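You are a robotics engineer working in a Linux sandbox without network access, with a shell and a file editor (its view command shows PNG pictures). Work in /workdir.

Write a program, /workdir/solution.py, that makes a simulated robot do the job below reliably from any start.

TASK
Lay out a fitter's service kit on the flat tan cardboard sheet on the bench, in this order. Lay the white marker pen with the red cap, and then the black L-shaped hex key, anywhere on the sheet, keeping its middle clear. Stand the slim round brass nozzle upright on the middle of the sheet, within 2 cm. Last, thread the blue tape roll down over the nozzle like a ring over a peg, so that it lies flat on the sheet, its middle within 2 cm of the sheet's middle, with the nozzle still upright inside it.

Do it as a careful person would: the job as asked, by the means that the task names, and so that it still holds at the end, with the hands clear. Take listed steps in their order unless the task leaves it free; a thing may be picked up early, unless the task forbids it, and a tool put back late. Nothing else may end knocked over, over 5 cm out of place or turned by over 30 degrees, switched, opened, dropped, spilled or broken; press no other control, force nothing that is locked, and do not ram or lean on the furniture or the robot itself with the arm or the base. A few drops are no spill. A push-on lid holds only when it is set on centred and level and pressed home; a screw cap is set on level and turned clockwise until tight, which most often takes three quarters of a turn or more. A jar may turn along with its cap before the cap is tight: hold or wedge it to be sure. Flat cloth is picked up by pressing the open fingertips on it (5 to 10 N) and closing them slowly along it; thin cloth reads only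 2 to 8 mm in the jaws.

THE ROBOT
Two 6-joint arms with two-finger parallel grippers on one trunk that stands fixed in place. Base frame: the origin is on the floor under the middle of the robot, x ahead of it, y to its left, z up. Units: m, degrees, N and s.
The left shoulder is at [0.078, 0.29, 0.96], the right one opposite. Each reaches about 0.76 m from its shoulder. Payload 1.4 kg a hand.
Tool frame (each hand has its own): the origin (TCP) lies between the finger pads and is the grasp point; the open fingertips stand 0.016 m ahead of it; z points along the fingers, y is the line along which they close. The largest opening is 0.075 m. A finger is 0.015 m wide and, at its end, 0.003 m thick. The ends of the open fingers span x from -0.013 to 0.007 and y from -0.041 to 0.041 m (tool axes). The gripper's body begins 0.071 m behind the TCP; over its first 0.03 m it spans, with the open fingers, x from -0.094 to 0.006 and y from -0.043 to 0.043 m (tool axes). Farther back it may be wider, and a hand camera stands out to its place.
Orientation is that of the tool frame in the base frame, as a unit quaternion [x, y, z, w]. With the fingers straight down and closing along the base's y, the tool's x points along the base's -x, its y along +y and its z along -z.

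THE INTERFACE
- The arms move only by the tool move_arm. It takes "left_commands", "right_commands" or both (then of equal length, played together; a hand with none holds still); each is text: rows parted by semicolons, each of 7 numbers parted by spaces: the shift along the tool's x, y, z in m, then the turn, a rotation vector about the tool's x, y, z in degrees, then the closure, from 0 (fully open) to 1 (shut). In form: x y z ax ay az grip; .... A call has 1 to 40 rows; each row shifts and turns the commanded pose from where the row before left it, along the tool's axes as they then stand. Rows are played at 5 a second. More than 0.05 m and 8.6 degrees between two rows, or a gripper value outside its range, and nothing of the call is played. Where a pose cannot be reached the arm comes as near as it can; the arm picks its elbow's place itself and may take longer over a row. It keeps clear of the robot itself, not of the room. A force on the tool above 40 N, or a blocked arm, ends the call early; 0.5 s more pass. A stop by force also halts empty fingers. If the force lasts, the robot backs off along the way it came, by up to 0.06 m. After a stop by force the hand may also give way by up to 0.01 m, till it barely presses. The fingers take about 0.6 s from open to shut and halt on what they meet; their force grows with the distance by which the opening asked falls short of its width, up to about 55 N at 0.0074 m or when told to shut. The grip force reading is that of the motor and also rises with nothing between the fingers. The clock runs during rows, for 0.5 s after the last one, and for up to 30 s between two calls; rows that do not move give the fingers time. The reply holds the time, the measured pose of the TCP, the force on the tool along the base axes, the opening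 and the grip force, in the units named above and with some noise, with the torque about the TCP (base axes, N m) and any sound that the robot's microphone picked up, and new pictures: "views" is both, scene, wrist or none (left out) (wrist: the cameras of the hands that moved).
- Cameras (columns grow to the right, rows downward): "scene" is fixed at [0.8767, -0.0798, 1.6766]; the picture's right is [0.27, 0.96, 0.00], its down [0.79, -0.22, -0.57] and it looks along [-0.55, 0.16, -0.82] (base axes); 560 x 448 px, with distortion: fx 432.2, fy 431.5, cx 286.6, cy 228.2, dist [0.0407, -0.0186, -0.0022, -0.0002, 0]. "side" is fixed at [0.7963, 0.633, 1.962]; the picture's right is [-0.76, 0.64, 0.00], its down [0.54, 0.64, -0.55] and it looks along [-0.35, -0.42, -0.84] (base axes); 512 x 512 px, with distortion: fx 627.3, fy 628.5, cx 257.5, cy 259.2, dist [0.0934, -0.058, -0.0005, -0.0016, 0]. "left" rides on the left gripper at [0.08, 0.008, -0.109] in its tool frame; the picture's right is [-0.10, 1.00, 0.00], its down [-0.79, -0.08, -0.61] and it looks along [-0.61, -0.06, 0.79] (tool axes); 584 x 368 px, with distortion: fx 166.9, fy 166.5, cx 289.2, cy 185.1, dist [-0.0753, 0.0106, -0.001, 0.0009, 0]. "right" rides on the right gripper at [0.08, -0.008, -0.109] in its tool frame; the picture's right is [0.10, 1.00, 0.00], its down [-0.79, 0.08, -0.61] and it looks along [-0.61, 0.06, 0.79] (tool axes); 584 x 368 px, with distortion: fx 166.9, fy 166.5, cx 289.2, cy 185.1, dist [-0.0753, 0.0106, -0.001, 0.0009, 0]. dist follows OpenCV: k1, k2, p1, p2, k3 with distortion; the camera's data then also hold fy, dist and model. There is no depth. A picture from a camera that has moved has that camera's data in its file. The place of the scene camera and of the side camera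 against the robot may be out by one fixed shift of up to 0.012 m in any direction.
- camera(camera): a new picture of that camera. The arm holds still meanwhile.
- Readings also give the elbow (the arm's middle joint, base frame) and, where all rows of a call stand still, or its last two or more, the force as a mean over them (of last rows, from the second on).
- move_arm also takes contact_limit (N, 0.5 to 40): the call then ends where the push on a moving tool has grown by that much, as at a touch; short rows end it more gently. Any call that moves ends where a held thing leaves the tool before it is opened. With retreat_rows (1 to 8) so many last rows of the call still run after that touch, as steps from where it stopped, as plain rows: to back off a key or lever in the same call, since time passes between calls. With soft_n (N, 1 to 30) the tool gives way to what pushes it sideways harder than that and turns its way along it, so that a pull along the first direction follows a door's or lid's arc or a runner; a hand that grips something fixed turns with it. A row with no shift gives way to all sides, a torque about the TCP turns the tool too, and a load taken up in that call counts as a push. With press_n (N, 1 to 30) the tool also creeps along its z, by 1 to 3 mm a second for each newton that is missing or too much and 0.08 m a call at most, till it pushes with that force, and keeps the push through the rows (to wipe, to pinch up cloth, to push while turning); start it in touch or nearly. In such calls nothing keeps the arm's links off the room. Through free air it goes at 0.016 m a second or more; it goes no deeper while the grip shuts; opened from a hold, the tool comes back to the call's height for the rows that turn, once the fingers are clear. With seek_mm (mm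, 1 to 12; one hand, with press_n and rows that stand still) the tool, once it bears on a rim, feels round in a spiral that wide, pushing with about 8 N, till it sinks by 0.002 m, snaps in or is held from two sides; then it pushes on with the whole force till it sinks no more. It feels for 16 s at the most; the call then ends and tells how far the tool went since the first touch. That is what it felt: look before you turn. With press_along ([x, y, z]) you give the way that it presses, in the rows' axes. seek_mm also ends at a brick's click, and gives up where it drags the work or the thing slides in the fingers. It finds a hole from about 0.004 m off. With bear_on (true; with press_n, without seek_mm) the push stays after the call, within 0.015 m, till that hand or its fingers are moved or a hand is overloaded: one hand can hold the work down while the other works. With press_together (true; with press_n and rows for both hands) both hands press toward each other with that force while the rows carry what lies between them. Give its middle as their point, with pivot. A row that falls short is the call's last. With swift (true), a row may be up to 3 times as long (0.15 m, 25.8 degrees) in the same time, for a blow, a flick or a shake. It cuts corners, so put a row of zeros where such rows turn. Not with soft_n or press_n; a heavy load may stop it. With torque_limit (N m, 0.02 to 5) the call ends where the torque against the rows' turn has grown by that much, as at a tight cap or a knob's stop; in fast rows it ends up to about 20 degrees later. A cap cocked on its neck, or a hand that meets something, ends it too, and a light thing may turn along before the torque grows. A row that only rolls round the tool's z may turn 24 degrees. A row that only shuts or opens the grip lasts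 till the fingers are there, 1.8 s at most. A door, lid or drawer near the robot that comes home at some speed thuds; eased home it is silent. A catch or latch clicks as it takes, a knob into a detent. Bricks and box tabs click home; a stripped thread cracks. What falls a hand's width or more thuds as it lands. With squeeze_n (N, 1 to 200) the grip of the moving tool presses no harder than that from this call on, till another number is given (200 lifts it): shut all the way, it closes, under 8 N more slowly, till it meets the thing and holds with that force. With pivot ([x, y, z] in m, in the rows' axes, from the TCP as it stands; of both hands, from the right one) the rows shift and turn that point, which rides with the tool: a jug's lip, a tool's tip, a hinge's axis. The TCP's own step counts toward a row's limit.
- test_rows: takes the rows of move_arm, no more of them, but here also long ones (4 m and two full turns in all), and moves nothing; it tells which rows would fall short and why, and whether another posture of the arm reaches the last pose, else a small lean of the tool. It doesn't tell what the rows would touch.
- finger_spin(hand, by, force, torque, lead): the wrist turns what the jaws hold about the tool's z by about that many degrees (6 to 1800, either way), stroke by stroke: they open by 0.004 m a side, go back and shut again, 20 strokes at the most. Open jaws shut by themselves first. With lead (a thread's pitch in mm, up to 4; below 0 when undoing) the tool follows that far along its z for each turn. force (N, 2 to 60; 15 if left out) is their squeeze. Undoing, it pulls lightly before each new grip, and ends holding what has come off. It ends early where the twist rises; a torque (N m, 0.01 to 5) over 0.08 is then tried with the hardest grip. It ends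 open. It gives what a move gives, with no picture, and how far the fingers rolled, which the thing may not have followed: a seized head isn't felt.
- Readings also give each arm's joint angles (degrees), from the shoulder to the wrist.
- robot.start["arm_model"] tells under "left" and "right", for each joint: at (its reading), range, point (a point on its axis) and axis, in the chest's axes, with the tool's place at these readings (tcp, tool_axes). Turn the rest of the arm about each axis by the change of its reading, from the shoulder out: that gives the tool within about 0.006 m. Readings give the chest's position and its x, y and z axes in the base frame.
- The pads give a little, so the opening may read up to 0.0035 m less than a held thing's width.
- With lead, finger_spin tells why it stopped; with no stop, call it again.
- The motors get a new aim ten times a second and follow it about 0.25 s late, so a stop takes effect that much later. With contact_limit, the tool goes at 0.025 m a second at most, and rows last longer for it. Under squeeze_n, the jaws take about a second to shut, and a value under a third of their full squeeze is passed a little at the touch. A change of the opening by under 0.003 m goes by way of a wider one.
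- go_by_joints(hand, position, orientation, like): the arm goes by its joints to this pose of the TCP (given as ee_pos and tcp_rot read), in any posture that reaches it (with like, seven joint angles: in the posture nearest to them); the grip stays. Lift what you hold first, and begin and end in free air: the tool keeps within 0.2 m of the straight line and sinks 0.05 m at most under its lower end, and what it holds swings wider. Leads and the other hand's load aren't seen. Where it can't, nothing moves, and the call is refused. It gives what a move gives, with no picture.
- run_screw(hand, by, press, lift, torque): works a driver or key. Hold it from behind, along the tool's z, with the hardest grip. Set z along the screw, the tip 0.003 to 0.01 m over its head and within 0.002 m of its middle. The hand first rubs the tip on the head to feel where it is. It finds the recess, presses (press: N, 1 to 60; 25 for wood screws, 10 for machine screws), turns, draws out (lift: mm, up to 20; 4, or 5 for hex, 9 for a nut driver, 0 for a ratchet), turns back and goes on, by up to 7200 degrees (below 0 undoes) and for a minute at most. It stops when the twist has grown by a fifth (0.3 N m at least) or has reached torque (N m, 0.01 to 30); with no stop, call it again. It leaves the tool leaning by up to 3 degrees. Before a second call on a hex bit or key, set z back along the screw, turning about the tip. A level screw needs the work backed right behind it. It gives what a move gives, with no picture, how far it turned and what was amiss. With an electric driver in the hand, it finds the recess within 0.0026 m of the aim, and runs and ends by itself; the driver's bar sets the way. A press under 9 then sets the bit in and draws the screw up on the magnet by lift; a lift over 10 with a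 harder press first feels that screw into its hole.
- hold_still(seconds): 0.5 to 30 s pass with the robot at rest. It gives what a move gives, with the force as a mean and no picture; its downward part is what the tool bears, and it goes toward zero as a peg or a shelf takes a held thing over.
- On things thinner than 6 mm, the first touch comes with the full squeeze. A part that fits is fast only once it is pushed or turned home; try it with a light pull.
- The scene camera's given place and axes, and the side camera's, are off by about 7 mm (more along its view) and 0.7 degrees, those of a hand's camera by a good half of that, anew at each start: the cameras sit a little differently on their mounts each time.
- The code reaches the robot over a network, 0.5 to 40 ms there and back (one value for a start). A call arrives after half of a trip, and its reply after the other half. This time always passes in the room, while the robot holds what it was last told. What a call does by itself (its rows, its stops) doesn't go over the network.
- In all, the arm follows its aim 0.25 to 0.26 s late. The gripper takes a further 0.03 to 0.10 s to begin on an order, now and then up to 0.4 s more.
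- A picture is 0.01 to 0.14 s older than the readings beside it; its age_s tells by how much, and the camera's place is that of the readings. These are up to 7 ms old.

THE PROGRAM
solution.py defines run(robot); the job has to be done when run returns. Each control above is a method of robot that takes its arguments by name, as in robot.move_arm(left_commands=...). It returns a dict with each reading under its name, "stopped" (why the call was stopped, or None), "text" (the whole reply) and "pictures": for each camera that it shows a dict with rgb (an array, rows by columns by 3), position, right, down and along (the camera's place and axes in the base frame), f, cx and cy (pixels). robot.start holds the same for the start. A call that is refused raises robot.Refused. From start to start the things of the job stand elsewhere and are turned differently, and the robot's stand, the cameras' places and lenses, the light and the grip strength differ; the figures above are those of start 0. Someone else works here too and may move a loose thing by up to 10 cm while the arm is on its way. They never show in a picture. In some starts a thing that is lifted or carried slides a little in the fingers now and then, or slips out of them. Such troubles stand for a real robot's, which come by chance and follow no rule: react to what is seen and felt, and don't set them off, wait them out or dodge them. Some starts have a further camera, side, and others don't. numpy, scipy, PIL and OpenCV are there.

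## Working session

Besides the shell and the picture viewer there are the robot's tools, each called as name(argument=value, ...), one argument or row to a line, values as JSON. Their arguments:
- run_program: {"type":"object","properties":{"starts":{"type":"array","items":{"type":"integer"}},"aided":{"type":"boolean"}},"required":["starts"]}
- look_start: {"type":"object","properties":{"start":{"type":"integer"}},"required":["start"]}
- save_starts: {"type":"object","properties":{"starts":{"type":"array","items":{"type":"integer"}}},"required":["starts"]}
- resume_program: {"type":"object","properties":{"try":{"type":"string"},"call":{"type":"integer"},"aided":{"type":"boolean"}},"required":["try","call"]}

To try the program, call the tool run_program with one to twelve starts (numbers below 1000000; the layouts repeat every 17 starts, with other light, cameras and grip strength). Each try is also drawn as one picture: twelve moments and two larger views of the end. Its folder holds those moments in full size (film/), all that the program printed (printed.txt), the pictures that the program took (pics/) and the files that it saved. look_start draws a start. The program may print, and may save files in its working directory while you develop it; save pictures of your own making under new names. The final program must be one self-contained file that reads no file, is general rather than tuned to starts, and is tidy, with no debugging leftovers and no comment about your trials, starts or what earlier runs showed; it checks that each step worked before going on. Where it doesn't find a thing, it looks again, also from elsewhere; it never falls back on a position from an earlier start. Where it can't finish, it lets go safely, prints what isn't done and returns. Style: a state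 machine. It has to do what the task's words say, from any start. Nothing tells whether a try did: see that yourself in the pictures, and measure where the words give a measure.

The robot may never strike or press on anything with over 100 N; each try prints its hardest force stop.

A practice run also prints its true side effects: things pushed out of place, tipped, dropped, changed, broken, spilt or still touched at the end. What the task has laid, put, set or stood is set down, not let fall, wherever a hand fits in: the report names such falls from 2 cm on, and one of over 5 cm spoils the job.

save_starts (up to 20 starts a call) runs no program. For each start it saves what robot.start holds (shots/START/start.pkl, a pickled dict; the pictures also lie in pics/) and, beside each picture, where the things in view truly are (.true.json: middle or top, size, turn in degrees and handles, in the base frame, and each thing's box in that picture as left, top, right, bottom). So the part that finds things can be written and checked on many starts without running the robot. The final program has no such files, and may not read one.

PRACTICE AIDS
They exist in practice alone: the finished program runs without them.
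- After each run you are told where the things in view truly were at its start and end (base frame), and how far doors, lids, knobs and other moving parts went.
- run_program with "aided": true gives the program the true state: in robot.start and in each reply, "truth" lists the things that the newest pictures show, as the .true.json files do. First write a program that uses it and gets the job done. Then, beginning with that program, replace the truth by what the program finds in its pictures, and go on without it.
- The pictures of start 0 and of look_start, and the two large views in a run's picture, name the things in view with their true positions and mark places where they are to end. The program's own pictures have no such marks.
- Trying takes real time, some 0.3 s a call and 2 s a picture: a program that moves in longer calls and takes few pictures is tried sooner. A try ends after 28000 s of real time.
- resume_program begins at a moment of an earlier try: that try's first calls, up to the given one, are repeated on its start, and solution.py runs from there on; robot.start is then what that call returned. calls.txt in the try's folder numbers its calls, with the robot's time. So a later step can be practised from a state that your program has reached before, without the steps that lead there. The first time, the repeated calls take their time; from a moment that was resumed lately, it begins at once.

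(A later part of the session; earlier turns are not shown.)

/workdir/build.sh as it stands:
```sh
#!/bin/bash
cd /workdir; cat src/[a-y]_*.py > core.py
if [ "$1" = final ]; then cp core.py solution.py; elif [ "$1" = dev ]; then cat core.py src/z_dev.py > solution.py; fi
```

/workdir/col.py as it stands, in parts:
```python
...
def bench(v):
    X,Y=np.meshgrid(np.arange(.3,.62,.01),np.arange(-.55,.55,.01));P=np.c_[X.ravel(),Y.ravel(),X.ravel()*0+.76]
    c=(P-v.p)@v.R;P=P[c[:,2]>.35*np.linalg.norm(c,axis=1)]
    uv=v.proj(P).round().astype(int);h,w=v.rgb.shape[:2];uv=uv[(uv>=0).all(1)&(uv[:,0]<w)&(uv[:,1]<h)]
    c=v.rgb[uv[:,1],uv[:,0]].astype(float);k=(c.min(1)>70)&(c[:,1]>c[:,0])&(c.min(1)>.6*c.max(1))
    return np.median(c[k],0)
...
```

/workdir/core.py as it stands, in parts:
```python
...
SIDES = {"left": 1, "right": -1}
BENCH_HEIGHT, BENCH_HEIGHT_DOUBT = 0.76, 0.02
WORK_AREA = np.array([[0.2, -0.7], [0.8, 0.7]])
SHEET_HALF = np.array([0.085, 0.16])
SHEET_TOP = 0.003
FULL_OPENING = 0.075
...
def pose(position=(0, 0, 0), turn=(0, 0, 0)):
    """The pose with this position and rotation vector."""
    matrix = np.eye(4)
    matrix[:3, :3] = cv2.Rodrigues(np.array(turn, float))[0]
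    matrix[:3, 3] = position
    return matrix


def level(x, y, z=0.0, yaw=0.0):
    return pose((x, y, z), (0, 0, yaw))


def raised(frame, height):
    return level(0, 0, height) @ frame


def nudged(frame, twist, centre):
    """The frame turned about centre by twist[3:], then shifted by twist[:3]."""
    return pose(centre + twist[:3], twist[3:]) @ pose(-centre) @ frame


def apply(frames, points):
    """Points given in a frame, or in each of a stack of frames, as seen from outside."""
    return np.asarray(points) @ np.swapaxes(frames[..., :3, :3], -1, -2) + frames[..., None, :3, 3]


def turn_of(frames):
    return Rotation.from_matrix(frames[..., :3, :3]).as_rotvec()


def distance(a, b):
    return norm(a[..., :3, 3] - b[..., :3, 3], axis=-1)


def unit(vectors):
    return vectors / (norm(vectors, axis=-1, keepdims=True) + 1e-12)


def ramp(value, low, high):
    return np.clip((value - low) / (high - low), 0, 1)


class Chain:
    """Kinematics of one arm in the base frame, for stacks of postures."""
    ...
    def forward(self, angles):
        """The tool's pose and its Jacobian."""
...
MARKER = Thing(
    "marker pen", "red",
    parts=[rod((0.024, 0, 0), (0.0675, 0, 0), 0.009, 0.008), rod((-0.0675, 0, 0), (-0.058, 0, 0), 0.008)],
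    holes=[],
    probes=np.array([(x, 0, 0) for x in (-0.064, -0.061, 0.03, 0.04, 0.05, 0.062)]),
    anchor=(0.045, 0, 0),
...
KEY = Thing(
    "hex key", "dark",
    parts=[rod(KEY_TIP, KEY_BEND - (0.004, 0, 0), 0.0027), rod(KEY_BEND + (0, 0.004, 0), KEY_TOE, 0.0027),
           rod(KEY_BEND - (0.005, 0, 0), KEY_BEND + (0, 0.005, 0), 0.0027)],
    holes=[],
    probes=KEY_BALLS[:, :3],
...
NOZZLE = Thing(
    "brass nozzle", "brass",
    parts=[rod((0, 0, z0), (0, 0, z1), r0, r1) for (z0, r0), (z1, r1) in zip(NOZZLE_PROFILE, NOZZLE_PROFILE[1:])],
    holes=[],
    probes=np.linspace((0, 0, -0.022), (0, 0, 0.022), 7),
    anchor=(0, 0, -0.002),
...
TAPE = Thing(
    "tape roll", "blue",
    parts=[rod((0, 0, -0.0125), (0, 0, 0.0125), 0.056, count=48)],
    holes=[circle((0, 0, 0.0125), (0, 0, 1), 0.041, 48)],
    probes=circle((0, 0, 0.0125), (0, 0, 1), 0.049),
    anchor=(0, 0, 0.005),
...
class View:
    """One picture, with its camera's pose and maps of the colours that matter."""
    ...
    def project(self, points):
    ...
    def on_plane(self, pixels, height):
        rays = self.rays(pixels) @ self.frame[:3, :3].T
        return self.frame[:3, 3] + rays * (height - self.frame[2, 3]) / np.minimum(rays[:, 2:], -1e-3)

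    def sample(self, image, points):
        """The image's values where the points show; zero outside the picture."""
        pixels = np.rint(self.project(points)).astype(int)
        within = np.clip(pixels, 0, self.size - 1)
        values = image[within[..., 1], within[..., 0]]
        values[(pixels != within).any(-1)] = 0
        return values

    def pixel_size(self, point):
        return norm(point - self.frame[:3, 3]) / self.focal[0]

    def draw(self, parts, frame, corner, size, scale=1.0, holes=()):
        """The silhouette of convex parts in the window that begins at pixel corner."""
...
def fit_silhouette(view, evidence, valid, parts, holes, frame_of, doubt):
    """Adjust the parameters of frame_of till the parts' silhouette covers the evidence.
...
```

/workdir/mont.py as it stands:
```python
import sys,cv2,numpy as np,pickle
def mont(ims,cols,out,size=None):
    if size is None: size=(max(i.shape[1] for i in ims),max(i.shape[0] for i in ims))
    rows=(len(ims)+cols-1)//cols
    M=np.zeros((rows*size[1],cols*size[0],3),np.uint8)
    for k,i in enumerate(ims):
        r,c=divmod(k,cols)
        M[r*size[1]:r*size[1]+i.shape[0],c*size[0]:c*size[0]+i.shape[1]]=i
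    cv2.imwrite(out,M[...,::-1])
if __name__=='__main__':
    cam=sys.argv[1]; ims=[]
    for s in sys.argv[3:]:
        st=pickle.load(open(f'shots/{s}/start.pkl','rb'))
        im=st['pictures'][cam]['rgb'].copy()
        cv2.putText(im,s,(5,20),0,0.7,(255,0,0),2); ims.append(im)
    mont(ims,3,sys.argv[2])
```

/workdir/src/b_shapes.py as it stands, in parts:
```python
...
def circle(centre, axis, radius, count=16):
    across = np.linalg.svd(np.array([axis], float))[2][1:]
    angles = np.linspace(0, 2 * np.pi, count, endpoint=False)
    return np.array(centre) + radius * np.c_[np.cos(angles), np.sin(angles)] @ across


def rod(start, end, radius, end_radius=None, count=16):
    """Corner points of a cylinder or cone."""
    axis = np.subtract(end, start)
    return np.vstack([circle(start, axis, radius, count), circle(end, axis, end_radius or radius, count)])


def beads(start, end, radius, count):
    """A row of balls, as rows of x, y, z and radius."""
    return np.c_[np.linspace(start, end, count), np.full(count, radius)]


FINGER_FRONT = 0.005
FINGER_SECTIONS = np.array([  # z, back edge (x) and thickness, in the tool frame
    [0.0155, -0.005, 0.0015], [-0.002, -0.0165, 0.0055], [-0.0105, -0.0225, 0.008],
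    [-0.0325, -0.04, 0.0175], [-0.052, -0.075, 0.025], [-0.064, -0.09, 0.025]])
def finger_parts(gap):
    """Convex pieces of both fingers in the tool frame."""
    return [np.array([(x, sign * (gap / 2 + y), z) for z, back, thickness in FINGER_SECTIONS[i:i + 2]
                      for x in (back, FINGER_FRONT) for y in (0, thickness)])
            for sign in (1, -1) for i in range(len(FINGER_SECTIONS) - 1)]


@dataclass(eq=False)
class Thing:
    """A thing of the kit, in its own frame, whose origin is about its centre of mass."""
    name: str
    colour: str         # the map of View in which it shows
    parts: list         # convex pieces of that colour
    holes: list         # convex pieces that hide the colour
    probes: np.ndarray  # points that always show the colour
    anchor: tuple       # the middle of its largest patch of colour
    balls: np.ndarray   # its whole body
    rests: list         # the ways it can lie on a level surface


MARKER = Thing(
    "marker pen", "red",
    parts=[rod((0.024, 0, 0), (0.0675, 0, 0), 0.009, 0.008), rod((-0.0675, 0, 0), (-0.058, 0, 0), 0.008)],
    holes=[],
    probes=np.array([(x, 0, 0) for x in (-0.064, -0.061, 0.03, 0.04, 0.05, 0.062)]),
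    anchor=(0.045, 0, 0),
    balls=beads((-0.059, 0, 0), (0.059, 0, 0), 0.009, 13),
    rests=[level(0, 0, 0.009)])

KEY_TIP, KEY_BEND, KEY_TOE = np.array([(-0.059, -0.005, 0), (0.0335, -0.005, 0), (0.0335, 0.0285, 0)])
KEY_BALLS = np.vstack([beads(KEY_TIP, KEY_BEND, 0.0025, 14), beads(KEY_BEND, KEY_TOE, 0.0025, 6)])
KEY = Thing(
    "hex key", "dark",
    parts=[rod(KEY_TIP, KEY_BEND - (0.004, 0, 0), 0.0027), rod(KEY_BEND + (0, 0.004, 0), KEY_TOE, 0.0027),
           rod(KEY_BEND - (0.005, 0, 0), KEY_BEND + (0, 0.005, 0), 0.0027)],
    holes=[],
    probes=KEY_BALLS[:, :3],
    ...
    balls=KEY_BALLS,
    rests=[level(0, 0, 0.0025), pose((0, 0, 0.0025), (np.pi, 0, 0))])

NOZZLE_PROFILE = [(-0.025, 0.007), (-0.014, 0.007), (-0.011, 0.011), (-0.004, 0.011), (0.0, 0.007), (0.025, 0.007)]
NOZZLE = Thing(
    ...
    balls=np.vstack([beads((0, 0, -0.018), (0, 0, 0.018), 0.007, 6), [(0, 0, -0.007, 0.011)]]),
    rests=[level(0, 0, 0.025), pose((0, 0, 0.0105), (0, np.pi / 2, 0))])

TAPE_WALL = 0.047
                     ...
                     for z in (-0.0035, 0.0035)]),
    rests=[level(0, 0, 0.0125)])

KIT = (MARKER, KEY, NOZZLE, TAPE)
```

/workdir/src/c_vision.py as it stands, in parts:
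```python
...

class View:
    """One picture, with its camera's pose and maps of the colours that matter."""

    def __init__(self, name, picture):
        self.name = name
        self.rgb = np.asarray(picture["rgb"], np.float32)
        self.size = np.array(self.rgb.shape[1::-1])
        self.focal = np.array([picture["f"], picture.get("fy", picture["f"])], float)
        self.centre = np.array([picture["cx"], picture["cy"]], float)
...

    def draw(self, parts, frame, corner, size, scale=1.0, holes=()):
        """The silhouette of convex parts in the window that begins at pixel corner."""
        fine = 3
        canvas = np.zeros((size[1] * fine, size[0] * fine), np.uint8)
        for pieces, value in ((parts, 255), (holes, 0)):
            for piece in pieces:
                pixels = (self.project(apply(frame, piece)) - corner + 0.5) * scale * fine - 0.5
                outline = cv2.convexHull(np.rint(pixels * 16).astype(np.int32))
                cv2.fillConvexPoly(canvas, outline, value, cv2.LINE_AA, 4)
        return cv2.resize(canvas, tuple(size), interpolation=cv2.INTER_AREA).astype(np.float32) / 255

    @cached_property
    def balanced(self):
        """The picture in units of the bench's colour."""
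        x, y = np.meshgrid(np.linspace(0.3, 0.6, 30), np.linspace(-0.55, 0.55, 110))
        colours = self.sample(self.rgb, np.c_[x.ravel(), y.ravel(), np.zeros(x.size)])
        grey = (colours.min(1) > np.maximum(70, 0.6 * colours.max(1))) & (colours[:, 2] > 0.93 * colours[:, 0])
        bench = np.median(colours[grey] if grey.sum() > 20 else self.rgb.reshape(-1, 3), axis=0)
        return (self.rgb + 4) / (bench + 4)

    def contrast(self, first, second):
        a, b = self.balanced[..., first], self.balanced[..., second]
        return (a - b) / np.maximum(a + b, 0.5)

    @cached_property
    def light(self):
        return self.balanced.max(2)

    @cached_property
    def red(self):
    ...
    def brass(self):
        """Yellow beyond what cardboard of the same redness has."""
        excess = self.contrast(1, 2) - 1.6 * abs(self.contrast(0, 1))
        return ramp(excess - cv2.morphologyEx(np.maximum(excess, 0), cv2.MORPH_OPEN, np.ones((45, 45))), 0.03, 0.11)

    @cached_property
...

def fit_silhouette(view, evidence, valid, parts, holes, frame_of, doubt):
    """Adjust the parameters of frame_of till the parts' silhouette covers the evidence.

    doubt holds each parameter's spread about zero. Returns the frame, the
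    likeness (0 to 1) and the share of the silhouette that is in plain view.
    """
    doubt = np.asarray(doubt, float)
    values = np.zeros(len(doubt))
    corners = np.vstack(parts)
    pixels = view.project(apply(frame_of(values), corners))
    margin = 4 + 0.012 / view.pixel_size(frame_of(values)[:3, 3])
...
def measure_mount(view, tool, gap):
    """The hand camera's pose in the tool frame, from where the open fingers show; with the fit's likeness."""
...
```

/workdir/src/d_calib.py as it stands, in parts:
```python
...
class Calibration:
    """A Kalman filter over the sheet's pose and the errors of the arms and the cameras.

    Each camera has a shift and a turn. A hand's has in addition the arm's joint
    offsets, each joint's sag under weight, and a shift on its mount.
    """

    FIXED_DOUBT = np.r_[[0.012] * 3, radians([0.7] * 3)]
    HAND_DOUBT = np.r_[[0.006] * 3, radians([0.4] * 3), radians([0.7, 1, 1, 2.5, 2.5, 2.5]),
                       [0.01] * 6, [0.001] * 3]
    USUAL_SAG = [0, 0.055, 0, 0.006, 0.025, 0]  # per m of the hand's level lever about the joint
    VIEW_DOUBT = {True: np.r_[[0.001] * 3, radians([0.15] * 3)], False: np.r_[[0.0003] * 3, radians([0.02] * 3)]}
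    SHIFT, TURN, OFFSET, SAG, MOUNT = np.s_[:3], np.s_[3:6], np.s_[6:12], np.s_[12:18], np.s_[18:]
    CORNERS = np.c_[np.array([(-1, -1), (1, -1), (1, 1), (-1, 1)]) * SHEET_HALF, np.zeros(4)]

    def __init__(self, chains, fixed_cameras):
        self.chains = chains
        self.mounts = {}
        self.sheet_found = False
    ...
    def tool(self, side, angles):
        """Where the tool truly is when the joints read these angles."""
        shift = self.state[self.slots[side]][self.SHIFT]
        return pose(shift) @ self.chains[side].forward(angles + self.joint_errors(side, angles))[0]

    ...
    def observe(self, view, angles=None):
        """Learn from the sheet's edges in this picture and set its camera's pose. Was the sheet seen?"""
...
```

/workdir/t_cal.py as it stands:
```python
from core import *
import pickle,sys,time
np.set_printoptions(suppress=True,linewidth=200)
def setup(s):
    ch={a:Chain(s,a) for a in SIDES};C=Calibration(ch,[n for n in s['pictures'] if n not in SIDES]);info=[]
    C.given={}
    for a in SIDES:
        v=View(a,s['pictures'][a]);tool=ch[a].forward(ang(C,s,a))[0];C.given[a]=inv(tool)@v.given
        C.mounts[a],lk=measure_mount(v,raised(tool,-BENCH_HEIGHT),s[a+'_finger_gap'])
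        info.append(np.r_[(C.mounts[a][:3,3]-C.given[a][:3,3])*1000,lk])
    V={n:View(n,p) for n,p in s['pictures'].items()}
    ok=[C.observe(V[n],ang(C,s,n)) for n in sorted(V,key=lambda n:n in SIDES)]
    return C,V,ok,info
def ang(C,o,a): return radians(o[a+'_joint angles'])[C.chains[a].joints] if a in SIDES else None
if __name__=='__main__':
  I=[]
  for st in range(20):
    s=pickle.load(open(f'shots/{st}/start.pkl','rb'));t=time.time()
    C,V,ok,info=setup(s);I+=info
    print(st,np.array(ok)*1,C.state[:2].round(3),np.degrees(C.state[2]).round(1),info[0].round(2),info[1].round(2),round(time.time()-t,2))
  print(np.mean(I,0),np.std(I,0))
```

```bash
cd /workdir && sed -i 's/\[0, 0.055, 0, 0.006, 0.025, 0\]/[0, 0.06, 0, 0.005, 0.03, 0]/' src/d_calib.py && cat > src/e_find.py <<'E'


# ---------------------------------------------------------- finding things

@dataclass
class Sighting:
    frame: np.ndarray
    likeness: float
    visible: float
    view: View

    @property
    def doubt(self):
        """About how far the place may be out."""
        return self.view.pixel_size(self.frame[:3, 3]) / (self.likeness ** 4 * self.visible ** 2)


def ground(sheet, points):
    """The height of what lies under the points: the sheet or the bench."""
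    return SHEET_TOP * (abs(apply(inv(sheet), points)[..., :2]) < SHEET_HALF).all(-1)


def guesses(thing, view, sheet):
    """Rough poses of the thing, from the patches of its colour; the likeliest first."""
    evidence = getattr(view, thing.colour) * ~view.hand
    spread = cv2.GaussianBlur(cv2.dilate(evidence, np.ones((3, 3))), (0, 0), 1.5)
    count, _, stats, middles = cv2.connectedComponentsWithStats((spread > 0.25).astype(np.uint8))
    if count < 2:
        return []
    turns = np.array([level(0, 0, 0, yaw) for yaw in radians(np.arange(0, 360, 5))])
    shifts = np.array([level(x, y) for x, y in product((0, -0.008, 0.008), repeat=2)])
    rests = np.concatenate([turns @ rest for rest in thing.rests])
    anchors = apply(rests, [thing.anchor])[:, 0]
    found = []
    for middle, area in zip(middles[1:], stats[1:, cv2.CC_STAT_AREA]):
        spot = view.on_plane([middle], 0)[0]
        if np.any(spot[:2] < WORK_AREA[0]) or np.any(spot[:2] > WORK_AREA[1]):
            continue
        if not 1e-4 < area * view.pixel_size(spot) ** 2 < 0.06:
            continue
        base = ground(sheet, [spot])[0]
        frames = rests.copy()
        frames[:, :3, 3] += view.on_plane([middle], base + anchors[:, 2:]) - anchors
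        frames = (shifts[:, None] @ frames).reshape(-1, 4, 4)
        cover = view.sample(spread, apply(frames, thing.probes)).mean(1)
        way = np.tile(np.repeat(range(len(thing.rests)), len(turns)), len(shifts))
        for best in {np.argmax(np.where(way == index, cover, -1)) for index in range(len(thing.rests))}:
            if cover[best] > 0.4 and stands_alone(thing, view, frames[best], evidence):
                found.append((cover[best], frames[best]))
    return [frame for _, frame in sorted(found, key=lambda pair: -pair[0])]


def stands_alone(thing, view, frame, evidence):
    """Is there bare ground round it? This tells the kit from the stock in the trays and from clutter."""
    reach = norm(thing.balls[:, :3], axis=1).max()
    ring = np.vstack([circle(frame[:3, 3], (0, 0, 1), reach + gap, 48) for gap in (0.02, 0.027, 0.034, 0.041)])
    own = view.project(apply(frame, np.vstack(thing.parts)))
    ring = ring[cKDTree(own).query(view.project(ring))[0] > 3]
    return view.sample(evidence, ring).mean() < 0.06


def refine(thing, view, frame):
    """Fit a resting thing's place and heading."""
    frame, likeness, visible = fit_silhouette(
        view, getattr(view, thing.colour), ~view.hand, thing.parts, thing.holes,
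        lambda change: nudged(frame, np.r_[change[:2], 0, 0, 0, change[2]], frame[:3, 3]), (0.02, 0.02, 0.4))
    return Sighting(frame, likeness, visible, view)


def sight(thing, view, sheet, expected=None):
    """The thing as this picture shows it, or None."""
    starts = guesses(thing, view, sheet)[:4] + ([] if expected is None else [expected])
    fits = [refine(thing, view, frame) for frame in starts]
    fits = [fit for fit in fits if fit.likeness > 0.78 and fit.visible > 0.6]
    return max(fits, key=lambda fit: fit.likeness, default=None)
E
./build.sh; cat > t_find.py <<'E'
from t_cal import *
import json,glob
from mont import mont
NM={'marker pen':MARKER,'hex key':KEY,'brass nozzle':NOZZLE,'masking tape':TAPE}
def overlay(th,v,frame,px=260,pad=8):
    P=v.project(apply(frame,np.vstack(th.parts)));c=(P.min(0)+P.max(0))/2;h=int((P.max(0)-P.min(0)).max()/2+pad)
    lo=np.rint(c-h).astype(int);sc=px/(2*h)
    im=cv2.resize(cv2.getRectSubPix(v.rgb,(2*h,2*h),tuple(map(float,lo+h-.5))),(px,px),interpolation=cv2.INTER_CUBIC).clip(0,255).astype(np.uint8)
    m=(v.draw(th.parts,frame,lo,(px,px),sc,th.holes)>.5).astype(np.uint8)
    cv2.drawContours(im,cv2.findContours(m,cv2.RETR_LIST,1)[0],-1,(0,255,0),1);return im
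def truth(st):
    T={}
    for f in glob.glob(f'shots/{st}/pics/*.true.json'):
        for t in json.load(open(f))['things']:T[t['name']]=t
    return T
if __name__=='__main__':
  for st in map(int,sys.argv[1:]):
    s=pickle.load(open(f'shots/{st}/start.pkl','rb'));C,V,ok,info=setup(s);T=truth(st);t0=time.time()
    off=C.state[:2]-T['corrugated layer pad']['centre'][:2];line=''
    for n,th in NM.items():
        line+=' | '
        for cam in ('scene','side','left','right'):
            g=sight(th,V[cam],C.sheet) if cam in V else None
            line+='   -   ' if g is None else '%3d/%2d '%(norm(g.frame[:2,3]-off-T[n]['centre'][:2])*1000,g.likeness*99)
    print('%2d'%st,line,round(time.time()-t0,1))
E
python3 t_find.py $(seq 0 19); cat > t_shape.py <<'E'
from t_find import *
s,L=pickle.load(open('runs/003_start1/log.pkl','rb'));C,V,ok,info=setup(s)
for l in L:
    if l['tag']=='look':C.observe(View(l['side'],l['o']['pictures'][l['side']]),ang(C,l['o'],l['side']))
s,L=pickle.load(open('runs/004_start1/log.pkl','rb'));ims=[]
for l in L:
    th={'key':KEY,'nozzle':NOZZLE,'pen':MARKER,'tape':TAPE}.get(l['tag'])
    if th:
        a=l['side'];v=View(a,l['o']['pictures'][a]);q=ang(C,l['o'],a);C.observe(v,q)
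        v.hand=cv2.dilate(v.draw(finger_parts(.075),C.tool(a,q),(0,0),v.size),np.ones((5,5)))>.1
        g=sight(th,v,C.sheet)
        if g is None: print(l['tag'],None);continue
        print(l['tag'],g.frame[:3,3].round(4),round(np.degrees(np.arctan2(g.frame[1,0],g.frame[0,0])),1),g.frame[2,2].round(),round(g.likeness,2),round(g.visible,2));ims.append(overlay(th,v,g.frame,300))
print(C.state[:3]);mont(ims,4,'v/a.png')
E
python3 t_shape.py
```

```text
 0  |   6/96   5/95   0/91   8/87  |  24/97  23/94  15/98 244/80  |  14/91   9/96   1/91   8/85  |   9/97   7/98   0/97   5/97  1.4
 1  |  12/92   5/92   2/94   5/96  |  18/97  18/98    -    13/98  |  20/94  15/88   2/88    -    |  10/96   8/98   1/95   4/98  1.4
 2  |  24/95  14/95   6/94   8/95  |  16/97   6/97 346/82 223/81  |  23/90  15/95   1/93   2/95  |  23/98  13/98   2/92   4/96  1.1
 3  |  19/91   9/95    -     1/94  |  26/97   4/98 645/80    -    |  37/90  12/94  29/87   2/80  |  13/98  11/98   5/95   3/97  1.2
 4  |  26/94  19/96    -    12/87  |  30/92    -      -      -    |    -    12/93   3/90  15/85  |  21/98  16/98   5/79   8/98  1.2
 5  |  29/93  20/89   3/91   6/87  |  13/98  16/98 570/78  13/98  |   9/96  16/91   3/91   2/93  |  24/98  17/98   4/98   5/98  1.4
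 6  |   8/86  11/88    -     8/86  |  14/97  12/98    -    13/98  |  20/93  10/90 435/79  16/95  |  15/97  11/98   5/97   7/98  1.2
 7  |  19/95  11/94   2/90   5/84  |   9/98   8/97 403/87 466/84  |  17/92  32/86   5/89    -    |  18/97  11/98   0/97   2/97  1.5
 8  |   6/90   6/96   5/93   3/88  |  17/97  12/98    -    14/97  |   8/94  19/92   1/85   0/89  |   9/98   6/98    -     3/97  1.3
 9  |  15/95   8/92   3/97  14/91  |  16/98  18/98 534/82 1011/84  |  11/96   7/93   3/88    -    |  14/97   9/98   0/94   8/95  1.3
10  |  15/95  10/95   6/95   3/87  |  19/98  18/98 639/79  13/98  |   8/92   4/88   8/90   0/93  |  10/98   8/98   3/98   2/98  1.4
11  |  16/93  17/97    -    11/95  |   3/97   6/98 557/80 164/82  |  16/92   9/95   2/88    -    |  15/97  14/98   2/95   6/98  1.2
12  |  28/92  19/91   9/94    -    |  38/97  29/98 609/79 568/87  |  26/94  15/95   7/94  11/86  |  29/97  19/98   4/98   6/97  1.7
13  |  31/93  17/95  13/93   8/92  |  42/98    -      -    17/91  |  28/89  22/94   4/91    -    |  31/98  15/98   6/97   7/98  1.4
14  |   1/92   8/95   0/91   5/86  |  18/97  20/98  16/98  17/98  |   4/95   9/97 863/90    -    |   1/98   7/98   1/88   3/98  1.7
15  |  10/93  10/95  84/89   2/86  |  15/98  11/98  17/97 503/89  |   8/93  20/95   0/92    -    |  10/98   7/98   3/97   3/96  1.3
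16  |  15/96  13/92    -     9/93  |  23/98  15/98  15/97    -    |  16/77  13/87  10/90    -    |  13/98  12/97   4/97   5/97  1.2
17  |  11/95   5/96   2/94   1/90  |  14/97  16/97    -    15/98  |  11/91   8/95   7/90   1/90  |  11/98   5/98   3/98   2/98  1.6
18  |  12/91  19/94   0/95   6/94  |  10/91  30/98  14/98    -    |   3/91  17/91   2/92 687/92  |   8/97    -     0/95   4/98  1.9
19  |  23/95  18/94  10/89  15/94  |   6/97   2/97    -      -    |  16/94  16/97   5/85  16/85  |  22/98    -      -    10/97  1.5
key [ 0.4708 -0.3223  0.0025] 19.4 1.0 0.99 0.81
key [ 0.4688 -0.3215  0.0025] 19.4 1.0 0.98 1.0
key [ 0.4714 -0.3208  0.0025] 19.4 1.0 0.99 1.0
key [ 0.4718 -0.3227  0.0025] 19.1 1.0 0.99 1.0
nozzle [ 0.479  -0.2253  0.025 ] -0.2 1.0 0.93 0.65
nozzle [0.6768 0.2578 0.0105] 79.3 0.0 0.98 0.71
nozzle [ 0.489  -0.2172  0.0105] 33.5 0.0 0.92 1.0
nozzle [ 0.4737 -0.2283  0.025 ] -0.8 1.0 0.86 1.0
pen [0.3839 0.3868 0.009 ] 12.3 1.0 0.94 1.0
pen [0.3848 0.3862 0.009 ] 12.3 1.0 0.94 1.0
pen [0.3842 0.3863 0.009 ] 11.9 1.0 0.97 1.0
pen [0.3844 0.3846 0.009 ] 11.9 1.0 0.95 1.0
tape None
tape None
tape [0.3648 0.2437 0.0125] 25.2 1.0 1.0 1.0
tape [0.3641 0.242  0.0125] 26.0 1.0 1.0 1.0
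[0.41688027 0.00099216 0.000179  ]
```

View /workdir/v/a.png

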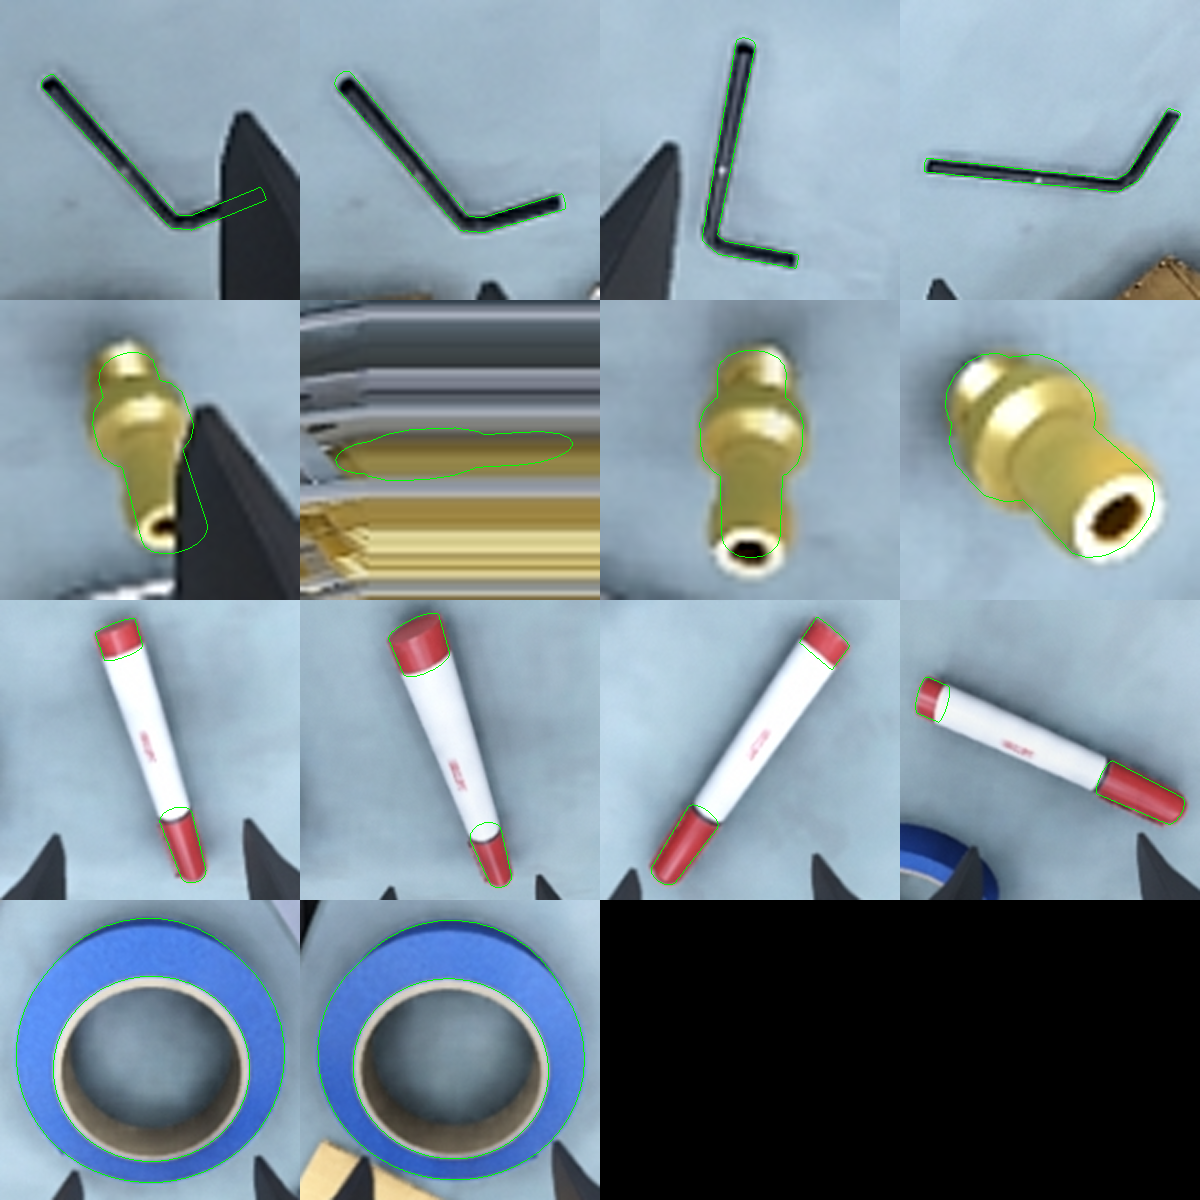

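```bash
cd /workdir && python3 - <<'E'
p='src/b_shapes.py';s=open(p).read()
s=s.replace('''

@dataclass(eq=False)
class Thing:''','''

HAND_BODY = [np.array(list(product((-0.094, 0.006), (-0.047, 0.047), (-0.064, -0.1)))),
             rod((-0.044, 0, -0.1), (-0.044, 0, -0.26), 0.04, 0.085),
             rod((-0.02, 0, -0.12), (0.11, 0, -0.12), 0.025)]


def hand_balls(gap):
    """Balls on the hand's skin in the tool frame: those of the fingers' ends, and those of the rest."""
    heights = np.array([0.0155, 0.007, -0.002, -0.011, -0.021, -0.032, -0.043, -0.054, -0.064])
    backs, thicknesses = (np.interp(-heights, -FINGER_SECTIONS[:, 0], FINGER_SECTIONS[:, i]) for i in (1, 2))
    balls = [beads((back, sign * (gap / 2 + thickness), z), (FINGER_FRONT, sign * (gap / 2 + thickness), z),
                   0, 2 + int(-back / 0.018))
             for z, back, thickness in zip(heights, backs, thicknesses) for sign in (1, -1)]
    balls += [beads((x, -0.04, -0.08), (x, 0.04, -0.08), 0.01, 4) for x in (-0.086, -0.002)]
    balls += [[(0.083, 0, -0.114, 0.021), (-0.044, 0, -0.13, 0.035), (-0.044, 0, -0.19, 0.06)]]
    balls = np.vstack(balls)
    ends = balls[:, 2] > -0.025
    return balls[ends], balls[~ends]


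def tool_pose(position, heading, tilt, roll=0.0):
    """Fingers down, then tilted to point toward the heading, then rolled about the heading."""
    return level(*position, heading) @ pose(turn=(roll, 0, 0)) @ pose(turn=(0, np.pi - tilt, 0))


def heading_of(tool):
    return np.arctan2(-tool[..., 0, 1], tool[..., 1, 1])


@dataclass(eq=False)
class Thing:''')
s=s.replace("""    rests: list         # the ways it can lie on a level surface
""","""    rests: list         # the ways it can lie on a level surface
    likeness: float     # the least likeness of silhouette that counts as a sighting

    def balls_at(self, frame):
        return np.c_[apply(frame, self.balls[:, :3]), self.balls[:, 3]]

    def rest_of(self, frame):
        return max(self.rests, key=lambda rest: rest[2, :3] @ frame[2, :3])

    def is_round(self, rest):
        \"\"\"Does it look the same at any heading, resting this way?\"\"\"
        return self in (NOZZLE, TAPE) and rest is self.rests[0]

    def apart(self, first, second):
        \"\"\"How far its body lies from itself in two poses.\"\"\"
        if self.is_round(self.rest_of(first)) and self.is_round(self.rest_of(second)):
            return distance(first, second)
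        return norm(self.balls_at(first) - self.balls_at(second), axis=1).max()
""")
s=s.replace("rests=[level(0, 0, 0.009)])","rests=[level(0, 0, 0.009)],\n    likeness=0.8)")
s=s.replace("(np.pi, 0, 0))])","(np.pi, 0, 0))],\n    likeness=0.86)")
s=s.replace("(0, np.pi / 2, 0))])","(0, np.pi / 2, 0))],\n    likeness=0.78)")
s=s.replace("rests=[level(0, 0, 0.0125)])","rests=[level(0, 0, 0.0125)],\n    likeness=0.8)")
s=s.replace("[(-0.025, 0.007), (-0.014, 0.007), (-0.011, 0.011), (-0.004, 0.011), (0.0, 0.007), (0.025, 0.007)]","""[(-0.025, 0.008), (-0.014, 0.008), (-0.011, 0.011), (-0.004, 0.011), (0.0, 0.007),
                  (0.019, 0.0078), (0.025, 0.0068)]""")
open(p,'w').write(s)
p='src/c_vision.py';s=open(p).read()
s=s.replace('''        """Yellow beyond what cardboard of the same redness has."""
        excess = self.contrast(1, 2) - 1.6 * abs(self.contrast(0, 1))
        return ramp(excess - cv2.morphologyEx(np.maximum(excess, 0), cv2.MORPH_OPEN, np.ones((45, 45))), 0.03, 0.11)
''','''        """Yellow beyond what cardboard of the same redness has, with the glints on it."""
        excess = self.contrast(1, 2) - 1.6 * abs(self.contrast(0, 1))
        yellow = ramp(cv2.morphologyEx(np.maximum(excess, 0), cv2.MORPH_TOPHAT, np.ones((45, 45))), 0.03, 0.11)
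        white = self.rgb.min(2)
        glint = ramp(white - cv2.medianBlur(white.astype(np.uint8), 41), 12, 30) * (white > 200)
        beside = cv2.dilate(cv2.erode(yellow, np.ones((3, 3))), disc(6))
        return cv2.morphologyEx(np.maximum(yellow, glint * beside), cv2.MORPH_CLOSE, disc(2))
''')
s=s.replace('''class View:''','''def disc(radius):
    return cv2.getStructuringElement(cv2.MORPH_ELLIPSE, (2 * radius + 1, 2 * radius + 1))


class View:''')
s=s.replace('''

def fit_silhouette(''','''
    @cached_property
    def bare(self):
        """Wide, smooth stretches of the bench's colour."""
        smooth = cv2.morphologyEx(cv2.GaussianBlur(self.light, (0, 0), 0.8), cv2.MORPH_GRADIENT, disc(2)) < 0.09
        tinge = cv2.blur(np.maximum(abs(self.contrast(0, 1)), abs(self.contrast(1, 2))), (3, 3))
        mask = smooth & (tinge < 0.035) & (self.light > 0.6)
        return cv2.morphologyEx(mask.astype(np.uint8), cv2.MORPH_OPEN, disc(4))


def fit_silhouette(''')
s=s.replace('''    def draw(self, parts''','''    def faces(self, points, least=0.3):
        """Are all the points in front of the camera, within the angle that has this cosine?"""
        return np.all(unit(points - self.frame[:3, 3]) @ self.frame[:3, 2] > least)

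    def draw(self, parts''')
open(p,'w').write(s)
E
cat > src/e_find.py <<'E'


# ---------------------------------------------------------- finding things

@dataclass
class Sighting:
    frame: np.ndarray
    likeness: float
    visible: float
    view: View

    @property
    def weight(self):
        return (self.likeness - 0.7) * self.visible

    @property
    def doubt(self):
        """About how far the place may be out."""
        return self.view.pixel_size(self.frame[:3, 3]) / (self.likeness ** 4 * self.visible ** 2)


def ground(sheet, points):
    """The height of what lies under the points: the sheet or the bench."""
    return SHEET_TOP * (abs(apply(inv(sheet), points)[..., :2]) < SHEET_HALF).all(-1)


def well_seen(view, point):
    """Is the point in the work area, and seen from near enough, from above and not from the corner of the eye?"""
    return (np.all((point[:2] > WORK_AREA[0]) & (point[:2] < WORK_AREA[1])) and view.faces(point, 0.45)
            and view.pixel_size(point) < 0.004 and unit(view.frame[:3, 3] - point)[2] > 0.3)


def stands_alone(thing, view, frame):
    """Is its colour absent round it? This tells the kit from the stock in the trays and from clutter."""
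    reach = norm(thing.balls[:, :3], axis=1).max()
    ring = np.vstack([circle(frame[:3, 3], (0, 0, 1), reach + gap, 48) for gap in (0.02, 0.027, 0.034, 0.041)])
    outline = cv2.convexHull(view.project(apply(frame, np.vstack(thing.parts))).astype(np.float32))
    clear = [cv2.pointPolygonTest(outline, pixel, True) < -2 for pixel in view.project(ring)]
    return np.mean(view.sample(getattr(view, thing.colour) * ~view.hand, ring) * clear) < 0.06


def guesses(thing, view, sheet):
    """Rough poses of the thing, from the patches of its colour; the likeliest first."""
    spread = cv2.GaussianBlur(cv2.dilate(getattr(view, thing.colour) * ~view.hand, disc(1)), (0, 0), 1.5)
    _, _, stats, middles = cv2.connectedComponentsWithStats((spread > 0.22).astype(np.uint8))
    patches = [(middle, ground(sheet, [spot])[0])
               for middle, spot, area in list(zip(middles, view.on_plane(middles, 0), stats[:, cv2.CC_STAT_AREA]))[1:]
               if well_seen(view, spot) and 1.5e-4 < area * view.pixel_size(spot) ** 2 < 0.1]
    found = []
    for rest in thing.rests:
        yaws, shifts = ([0], np.arange(-6, 7) * 0.004) if thing.is_round(rest) else (range(0, 360, 5), (-0.006, 0, 0.006))
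        turned = np.array([level(0, 0, 0, radians(yaw)) @ rest for yaw in yaws])
        shifted = np.array([level(x, y) for x, y in product(shifts, repeat=2)])
        anchors = apply(turned, [thing.anchor])[:, 0]
        for middle, base in patches:
            frames = turned.copy()
            frames[:, :3, 3] += view.on_plane([middle], base + anchors[:, 2:]) - anchors
            frames = (shifted[:, None] @ frames).reshape(-1, 4, 4)
            cover = view.sample(spread, apply(frames, thing.probes)).mean(1)
            if cover.max() > 0.35 and stands_alone(thing, view, frames[cover.argmax()]):
                found.append((cover.max(), frames[cover.argmax()]))
    return [frame for _, frame in sorted(found, key=lambda pair: -pair[0])]


def refine(thing, view, frame):
    """Fit a resting thing's place and heading."""
    fitted, likeness, visible = fit_silhouette(
        view, getattr(view, thing.colour), ~view.hand, thing.parts, thing.holes,
        lambda change: nudged(frame, np.r_[change[:2], 0, 0, 0, change[2]], frame[:3, 3]), (0.02, 0.02, 0.4))
    return Sighting(fitted, likeness, visible, view)


def sight(thing, views, sheet, expected=None):
    """The sighting on which the pictures agree best, or None."""
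    fits = []
    for view in views:
        starts = guesses(thing, view, sheet)[:4]
        if expected is not None and well_seen(view, expected[:3, 3]):
            starts.append(expected)
        fits += [refine(thing, view, frame) for frame in starts]
    fits = [fit for fit in fits if fit.likeness > thing.likeness and fit.visible > 0.55]

    def agreeing(frame):
        return [fit for fit in fits if thing.apart(fit.frame, frame) < 0.015]

    def support(fit):
        group = agreeing(fit.frame)
        votes = sum(max((other.weight for other in group if other.view is view), default=0) for view in views)
        return votes + 0.1 * (expected is not None and thing.apart(fit.frame, expected) < 0.015)

    if not fits:
        return None
    return min(agreeing(max(fits, key=support).frame), key=lambda fit: fit.doubt)


class Clutter:
    """The bare bench, and the room behind it that no picture has shown to be empty."""

    CELL, LAYERS = 0.01, 13

    def __init__(self):
        self.origin = np.r_[WORK_AREA[0], 0]
        shape = *np.rint(np.ptp(WORK_AREA, axis=0) / self.CELL).astype(int), self.LAYERS
        self.cells = self.origin + self.CELL * np.moveaxis(np.indices(shape), 0, -1)
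        self.empty = np.zeros(shape, bool)
        self.bare_width = np.zeros(shape[:2])
        self.distances = np.ones((2, 2, 2))

    def carve(self, views, sheet, places):
        """Whatever lies between a camera and the bench, the sheet or a thing of the kit is empty."""
        for view in views:
            known = view.draw([Calibration.CORNERS], sheet, (0, 0), view.size) * view.tan + view.bare
            for thing, frame in places.items():
                if well_seen(view, frame[:3, 3]):
                    known += view.draw([np.vstack(thing.parts)], frame, (0, 0), view.size)
            known = cv2.morphologyEx((known > 0.3).astype(np.uint8), cv2.MORPH_CLOSE, disc(5))
            self.empty |= view.sample(cv2.dilate(known, disc(2)) * ~view.hand, self.cells) > 0
        labels = ndimage.label(ndimage.binary_opening(self.empty[..., 0], np.ones((5, 5))))[0]
        bare = ndimage.binary_fill_holes(labels == 1 + np.argmax(np.bincount(labels.ravel(), minlength=2)[1:]))
        self.bare_width = ndimage.distance_transform_edt(np.pad(bare, 1))[1:-1, 1:-1] * self.CELL
        behind = np.logical_or.accumulate(self.bare_width > 0.05, axis=0) & ~bare
        solid = behind[..., None] & ~np.logical_or.accumulate(self.empty & (self.cells[..., 2] > 0.035), axis=2)
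        if solid.any():
            self.distances = (ndimage.distance_transform_edt(~np.pad(solid, ((0, 0), (0, 0), (0, 12))))
                              - ndimage.distance_transform_edt(np.pad(solid, ((0, 0), (0, 0), (0, 12))))) * self.CELL

    def read(self, grid, points):
        indices = np.moveaxis((points - self.origin) / self.CELL, -1, 0)[:grid.ndim]
        return ndimage.map_coordinates(grid, indices, order=1, mode="nearest")

    def clearance(self, points):
        return self.read(self.distances, points) - self.CELL / 2

    def bare_round(self, points):
        """How far the bench is bare round the points."""
        return self.read(self.bare_width, points)


class World:
    """All that is known of the bench, kept up to date from the robot's replies."""

    def __init__(self, start):
        self.chains = {side: Chain(start, side) for side in SIDES}
        self.fixed_cameras = [name for name in start["pictures"] if name not in SIDES]
        self.calibration = Calibration(self.chains, self.fixed_cameras)
        self.clutter = Clutter()
        self.readings = dict(start)
        self.places = {}
        self.mount_likeness = dict.fromkeys(SIDES, 0.0)

    @property
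    def sheet(self):
        return self.calibration.sheet

    def angles(self, side):
        return radians(self.readings[f"{side}_joint angles"])[self.chains[side].joints] if side in SIDES else None

    def tool(self, side):
        return self.calibration.tool(side, self.angles(side))

    def gap(self, side):
        return self.readings[f"{side}_finger_gap"]

    def see(self, pictures):
        """Calibrated views of pictures that were taken with the arms where they are now."""
        views = [View(name, pictures[name]) for name in sorted(pictures, key=lambda name: name in SIDES)]
        for view in views:
            if view.name in SIDES:
                self.check_mount(view)
            self.calibration.observe(view, self.angles(view.name))
        for view in views:
            view.frame = self.calibration.camera(view, self.angles(view.name))[0]
            self.mask_hands(view)
        return views

    def check_mount(self, view):
        side = view.name
        tool = raised(self.chains[side].forward(self.angles(side))[0], -BENCH_HEIGHT)
        self.calibration.mounts.setdefault(side, inv(tool) @ view.frame)
        if self.mount_likeness[side] < 0.993 and self.gap(side) > 0.07:
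            mount, likeness = measure_mount(view, tool, self.gap(side))
            if likeness > max(0.9, self.mount_likeness[side] + 0.003):
                self.calibration.mounts[side], self.mount_likeness[side] = mount, likeness

    def mask_hands(self, view):
        for side in SIDES:
            tool = self.tool(side)
            parts = [part for part in finger_parts(self.gap(side)) + HAND_BODY if view.faces(apply(tool, part))]
            view.hand |= cv2.dilate(view.draw(parts, tool, (0, 0), view.size), disc(1)) > 0.1

    def locate(self, views, things):
        """Update the things' places. Returns those that were seen."""
        seen = []
        for thing in things:
            sighting = sight(thing, views, self.sheet, self.places.get(thing))
            if sighting is not None:
                self.places[thing] = sighting.frame
                seen.append(thing)
        return seen
E
cat > src/f_plan.py <<'E'


# ---------------------------------------------------------------- planning

HOVER = {MARKER: 0.05, KEY: 0.05, NOZZLE: 0.06, TAPE: 0.06}
MIDDLE_KEPT_CLEAR = 0.075
IMPOSSIBLE = 1000.0


class Trouble(Exception):
    """A step has not gone as it should."""


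@dataclass
class Grip:
    """A way to hold a thing."""
    in_hand: np.ndarray  # the thing's pose in the tool frame
    width: float
    opening: float
    on_ground: bool      # do the fingertips go right down to the bench?
    cost: float


def grips(thing, rest):
    """The ways to take a thing that rests this way."""

    def around(points, headings, tilts, rolls, tip_height, width, openings, easiest, extra=0.0):
        options = product(enumerate(points), headings, tilts, rolls, enumerate(openings))
        for (rank, point), heading, tilt, roll, (narrow, opening) in options:
            point = apply(rest, [point])[0]
            tool = tool_pose((0, 0, 0), *radians([heading, tilt, roll]))
            tool[2, 3] = tip_height - apply(tool, hand_balls(opening)[0][:, :3])[:, 2].min()
            # The fingers' middle line is to pass through the point.
            tip, line = apply(tool, [(0, 0, 0.0155)])[0], tool[:3, :3] @ (0.3, 0, 1)
            tool[:2, 3] = (point - tip - line * (point[2] - tip[2]) / line[2])[:2]
            cost = extra + 0.3 * rank + 0.4 * narrow + ((tilt - easiest) / 30) ** 2 + abs(roll) / 15
            yield Grip(inv(tool) @ rest, width, opening, tip_height == 0, cost)

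    if thing is MARKER:
        return list(around([(0, 0, 0), (0.012, 0, 0), (-0.02, 0, 0)], (0, 180), range(-10, 41, 10),
                           (0, -12, 12, -24, 24), 0, 0.018, (0.044, 0.032), 12))
    if thing is KEY:
        long_leg = [(x, KEY_BEND[1], 0) for x in (0, 0.012, -0.02)]
        short_leg = [KEY_TOE - (0, 0.012, 0)]
        return [*around(long_leg, (0, 180), range(-10, 41, 5), (0,), 0, 0.005, (0.03, 0.02), 8),
                *around(short_leg, (90, 270), range(-10, 41, 5), (0,), 0, 0.005, (0.022,), 8, extra=2.5)]
    if thing is TAPE:
        return list(around([(0, TAPE_WALL, 0.002)], (0, 180), range(0, 51, 5), (0,), 0.005, 0.018, (0.044, 0.034), 15))
    if thing.is_round(rest):
        return list(around([(0, 0, -0.007)], (0,), range(0, 46, 5), (0,), 0.009, 0.022, (0.05, 0.038), 22))
    return list(around([(0, 0, 0.012)], (0, 180), range(-40, 46, 5), (0,), 0, 0.015, (0.042, 0.032), 0))


class Planner:
    """Weighs up tool poses for one arm against its reach and what is in the way."""

    def __init__(self, world, side, ignoring=None):
        self.world, self.side = world, side
        others = [thing.balls_at(frame) for thing, frame in world.places.items() if thing is not ignoring]
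        self.others = np.vstack(others + [(0, 0, 9, 0)])
        self.tree = cKDTree(self.others[:, :3])

    def crowding(self, frames, balls):
        """What it costs to have these balls in each of the frames, for nearness to other things."""
        points = apply(frames, balls[:, :3])
        gaps, nearest = self.tree.query(points, distance_upper_bound=0.1)
        to_kit = (gaps - self.others[nearest % len(self.others), 3] - balls[:, 3]).min(-1)
        to_clutter = (self.world.clutter.clearance(points) - balls[:, 3]).min(-1)
        return (np.maximum(0, 1 - to_kit / 0.02) ** 2 * 8 + 20 * (to_kit < 0.002)
                + np.maximum(0, 1 - to_clutter / 0.03) ** 2 * 3)

    def strain(self, tools, opening, load=None):
        """What each tool pose costs, with the load's balls given in the tool frame."""
        room = self.world.calibration.angles(self.side, tools)[1]
        ends, rest = hand_balls(opening)
        lowest = (apply(tools, rest[:, :3])[..., 2] - rest[:, 3]).min(1)
        possible = (room > radians(3)) & (lowest > 0.007)
        cost = np.where(possible, 2 * ramp(room, radians(18), 0) ** 2 + 2 * ramp(lowest, 0.025, 0) ** 2, IMPOSSIBLE)
        if possible.any():
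            cost[possible] += self.crowding(tools[possible], np.vstack([ends, rest] + ([] if load is None else [load])))
        return cost

    def access(self, thing, frames, ways):
        """For each grip and each pose of the thing, the cost of having the hand there and above it."""
        costs = np.zeros((len(ways), len(frames)))
        for opening in {grip.opening for grip in ways}:
            chosen = [index for index, grip in enumerate(ways) if grip.opening == opening]
            tools = np.concatenate([frames @ inv(ways[index].in_hand) for index in chosen])
            cost = self.strain(tools, opening)
            possible = cost < IMPOSSIBLE
            if possible.any():
                cost[possible] += self.strain(raised(tools[possible], HOVER[thing]), opening)
            costs[chosen] = cost.reshape(len(chosen), -1)
        return costs

    def transfer(self, thing, frame, goals, goal_costs):
        """The cheapest way to bring the thing to one of the goals: cost, grip and the tool's pose at the pick."""
        rest = thing.rest_of(frame)
        yaws = range(0, 360, 10) if thing.is_round(rest) else [0]
        frames = np.array([frame @ level(0, 0, 0, radians(yaw)) for yaw in yaws])
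        ways = grips(thing, rest)
        picking = self.access(thing, frames, ways) + [[grip.cost] for grip in ways]
        best = (IMPOSSIBLE, None, None)
        for index in np.argsort(picking.min(1)):
            if picking[index].min() + goal_costs.min() >= best[0]:
                break
            grip = ways[index]
            total = picking[index].min() + (self.access(thing, goals, [grip])[0] + goal_costs).min()
            if total < best[0]:
                best = (total, grip, frames[picking[index].argmin()] @ inv(grip.in_hand))
        return best

    def viewpoint(self, spot, height, heading):
        """A tool pose near this heading from which the hand's camera sees the spot, or None."""
        options = list(product(radians([0, -20, 20, -45, 45]), range(10, 46, 5), (0, 0.04, 0.08, 0.14)))
        tools = np.array([tool_pose((spot[0] - back * np.cos(heading + swing), spot[1] - back * np.sin(heading + swing),
                                     height), heading + swing, radians(tilt)) for swing, tilt, back in options])
        costs = self.strain(tools, FULL_OPENING) + [abs(swing) + abs(tilt - 20) / 50 + 8 * back
                                                    for swing, tilt, back in options]
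        return tools[costs.argmin()] if costs.min() < IMPOSSIBLE else None

    def route(self, start, goal, opening, load=None, least_height=0.0):
        """Tool poses from start to goal: round or over what is in the way, and no higher than need be."""
        along = np.linspace(0, 1, 21)
        headings = heading_of(start), heading_of(goal)
        first, last = (level(0, 0, 0, -heading) @ end for heading, end in zip(headings, (start, goal)))
        line = np.array([level(0, 0, 0, np.interp(part, (0, 1), headings)) @ first
                         @ pose(turn=part * turn_of(inv(first) @ last)) for part in along])
        line[:, :3, 3] = np.linspace(start[:3, 3], goal[:3, 3], len(along))
        line[:, 2, 3] = np.maximum(least_height, line[:, 2, 3] if load is None else line[:, 2, 3].min())
        across = np.cross(goal[:3, 3] - start[:3, 3], (0, 0, 1))
        rises = np.array([0, 0.012, 0.025, 0.04, 0.055, 0.075, 0.1, 0.13])
        best_cost, best = IMPOSSIBLE, None
        for bow in (0, 0.15, -0.15, 0.3, -0.3):
            if 2 * abs(bow) >= best_cost:
                break
            path = line.copy()
            path[:, :3, 3] += bow * np.sin(np.pi * along)[:, None] * across
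            costs = self.strain(np.concatenate([raised(path, rise) for rise in rises]), opening, load)
            rise = rises[(costs.reshape(len(rises), -1) + 25 * rises[:, None]).argmin(0)]
            rise = ndimage.uniform_filter1d(ndimage.maximum_filter1d(rise, 5), 3, mode="nearest")
            path[:, 2, 3] += rise
            cost = self.strain(path, opening, load).max() + 30 * rise.max() + 2 * abs(bow)
            if load is not None:
                cost += 5 * ramp(self.world.clutter.bare_round(path[:, :3, 3]), 0.04, 0).mean()
            if cost < best_cost:
                best_cost, best = cost, path
        if best is None:
            raise Trouble("the arm finds no way there")
        return [*best, goal]


def room_on_sheet(thing, frames, sheet):
    """How far a thing in each of these poses stays within the sheet's edges and out of its middle."""
    points = apply(inv(sheet) @ frames, thing.balls[:, :3])[..., :2]
    room = np.minimum((SHEET_HALF - abs(points)).min(-1), norm(points, axis=-1) - MIDDLE_KEPT_CLEAR)
    return (room - thing.balls[:, 3]).min(-1)


def goals_on_sheet(world, thing, rest):
    """The poses that the task allows for the thing, and what each costs."""
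    sheet = world.sheet
    if thing in (NOZZLE, TAPE):
        frames = np.array([sheet @ level(0, 0, 0, radians(yaw)) @ thing.rests[0] for yaw in range(0, 360, 10)])
        return frames, np.zeros(len(frames))
    frames = np.array([sheet @ level(x, end * y, 0, radians(yaw)) @ rest for x, y, end, yaw in
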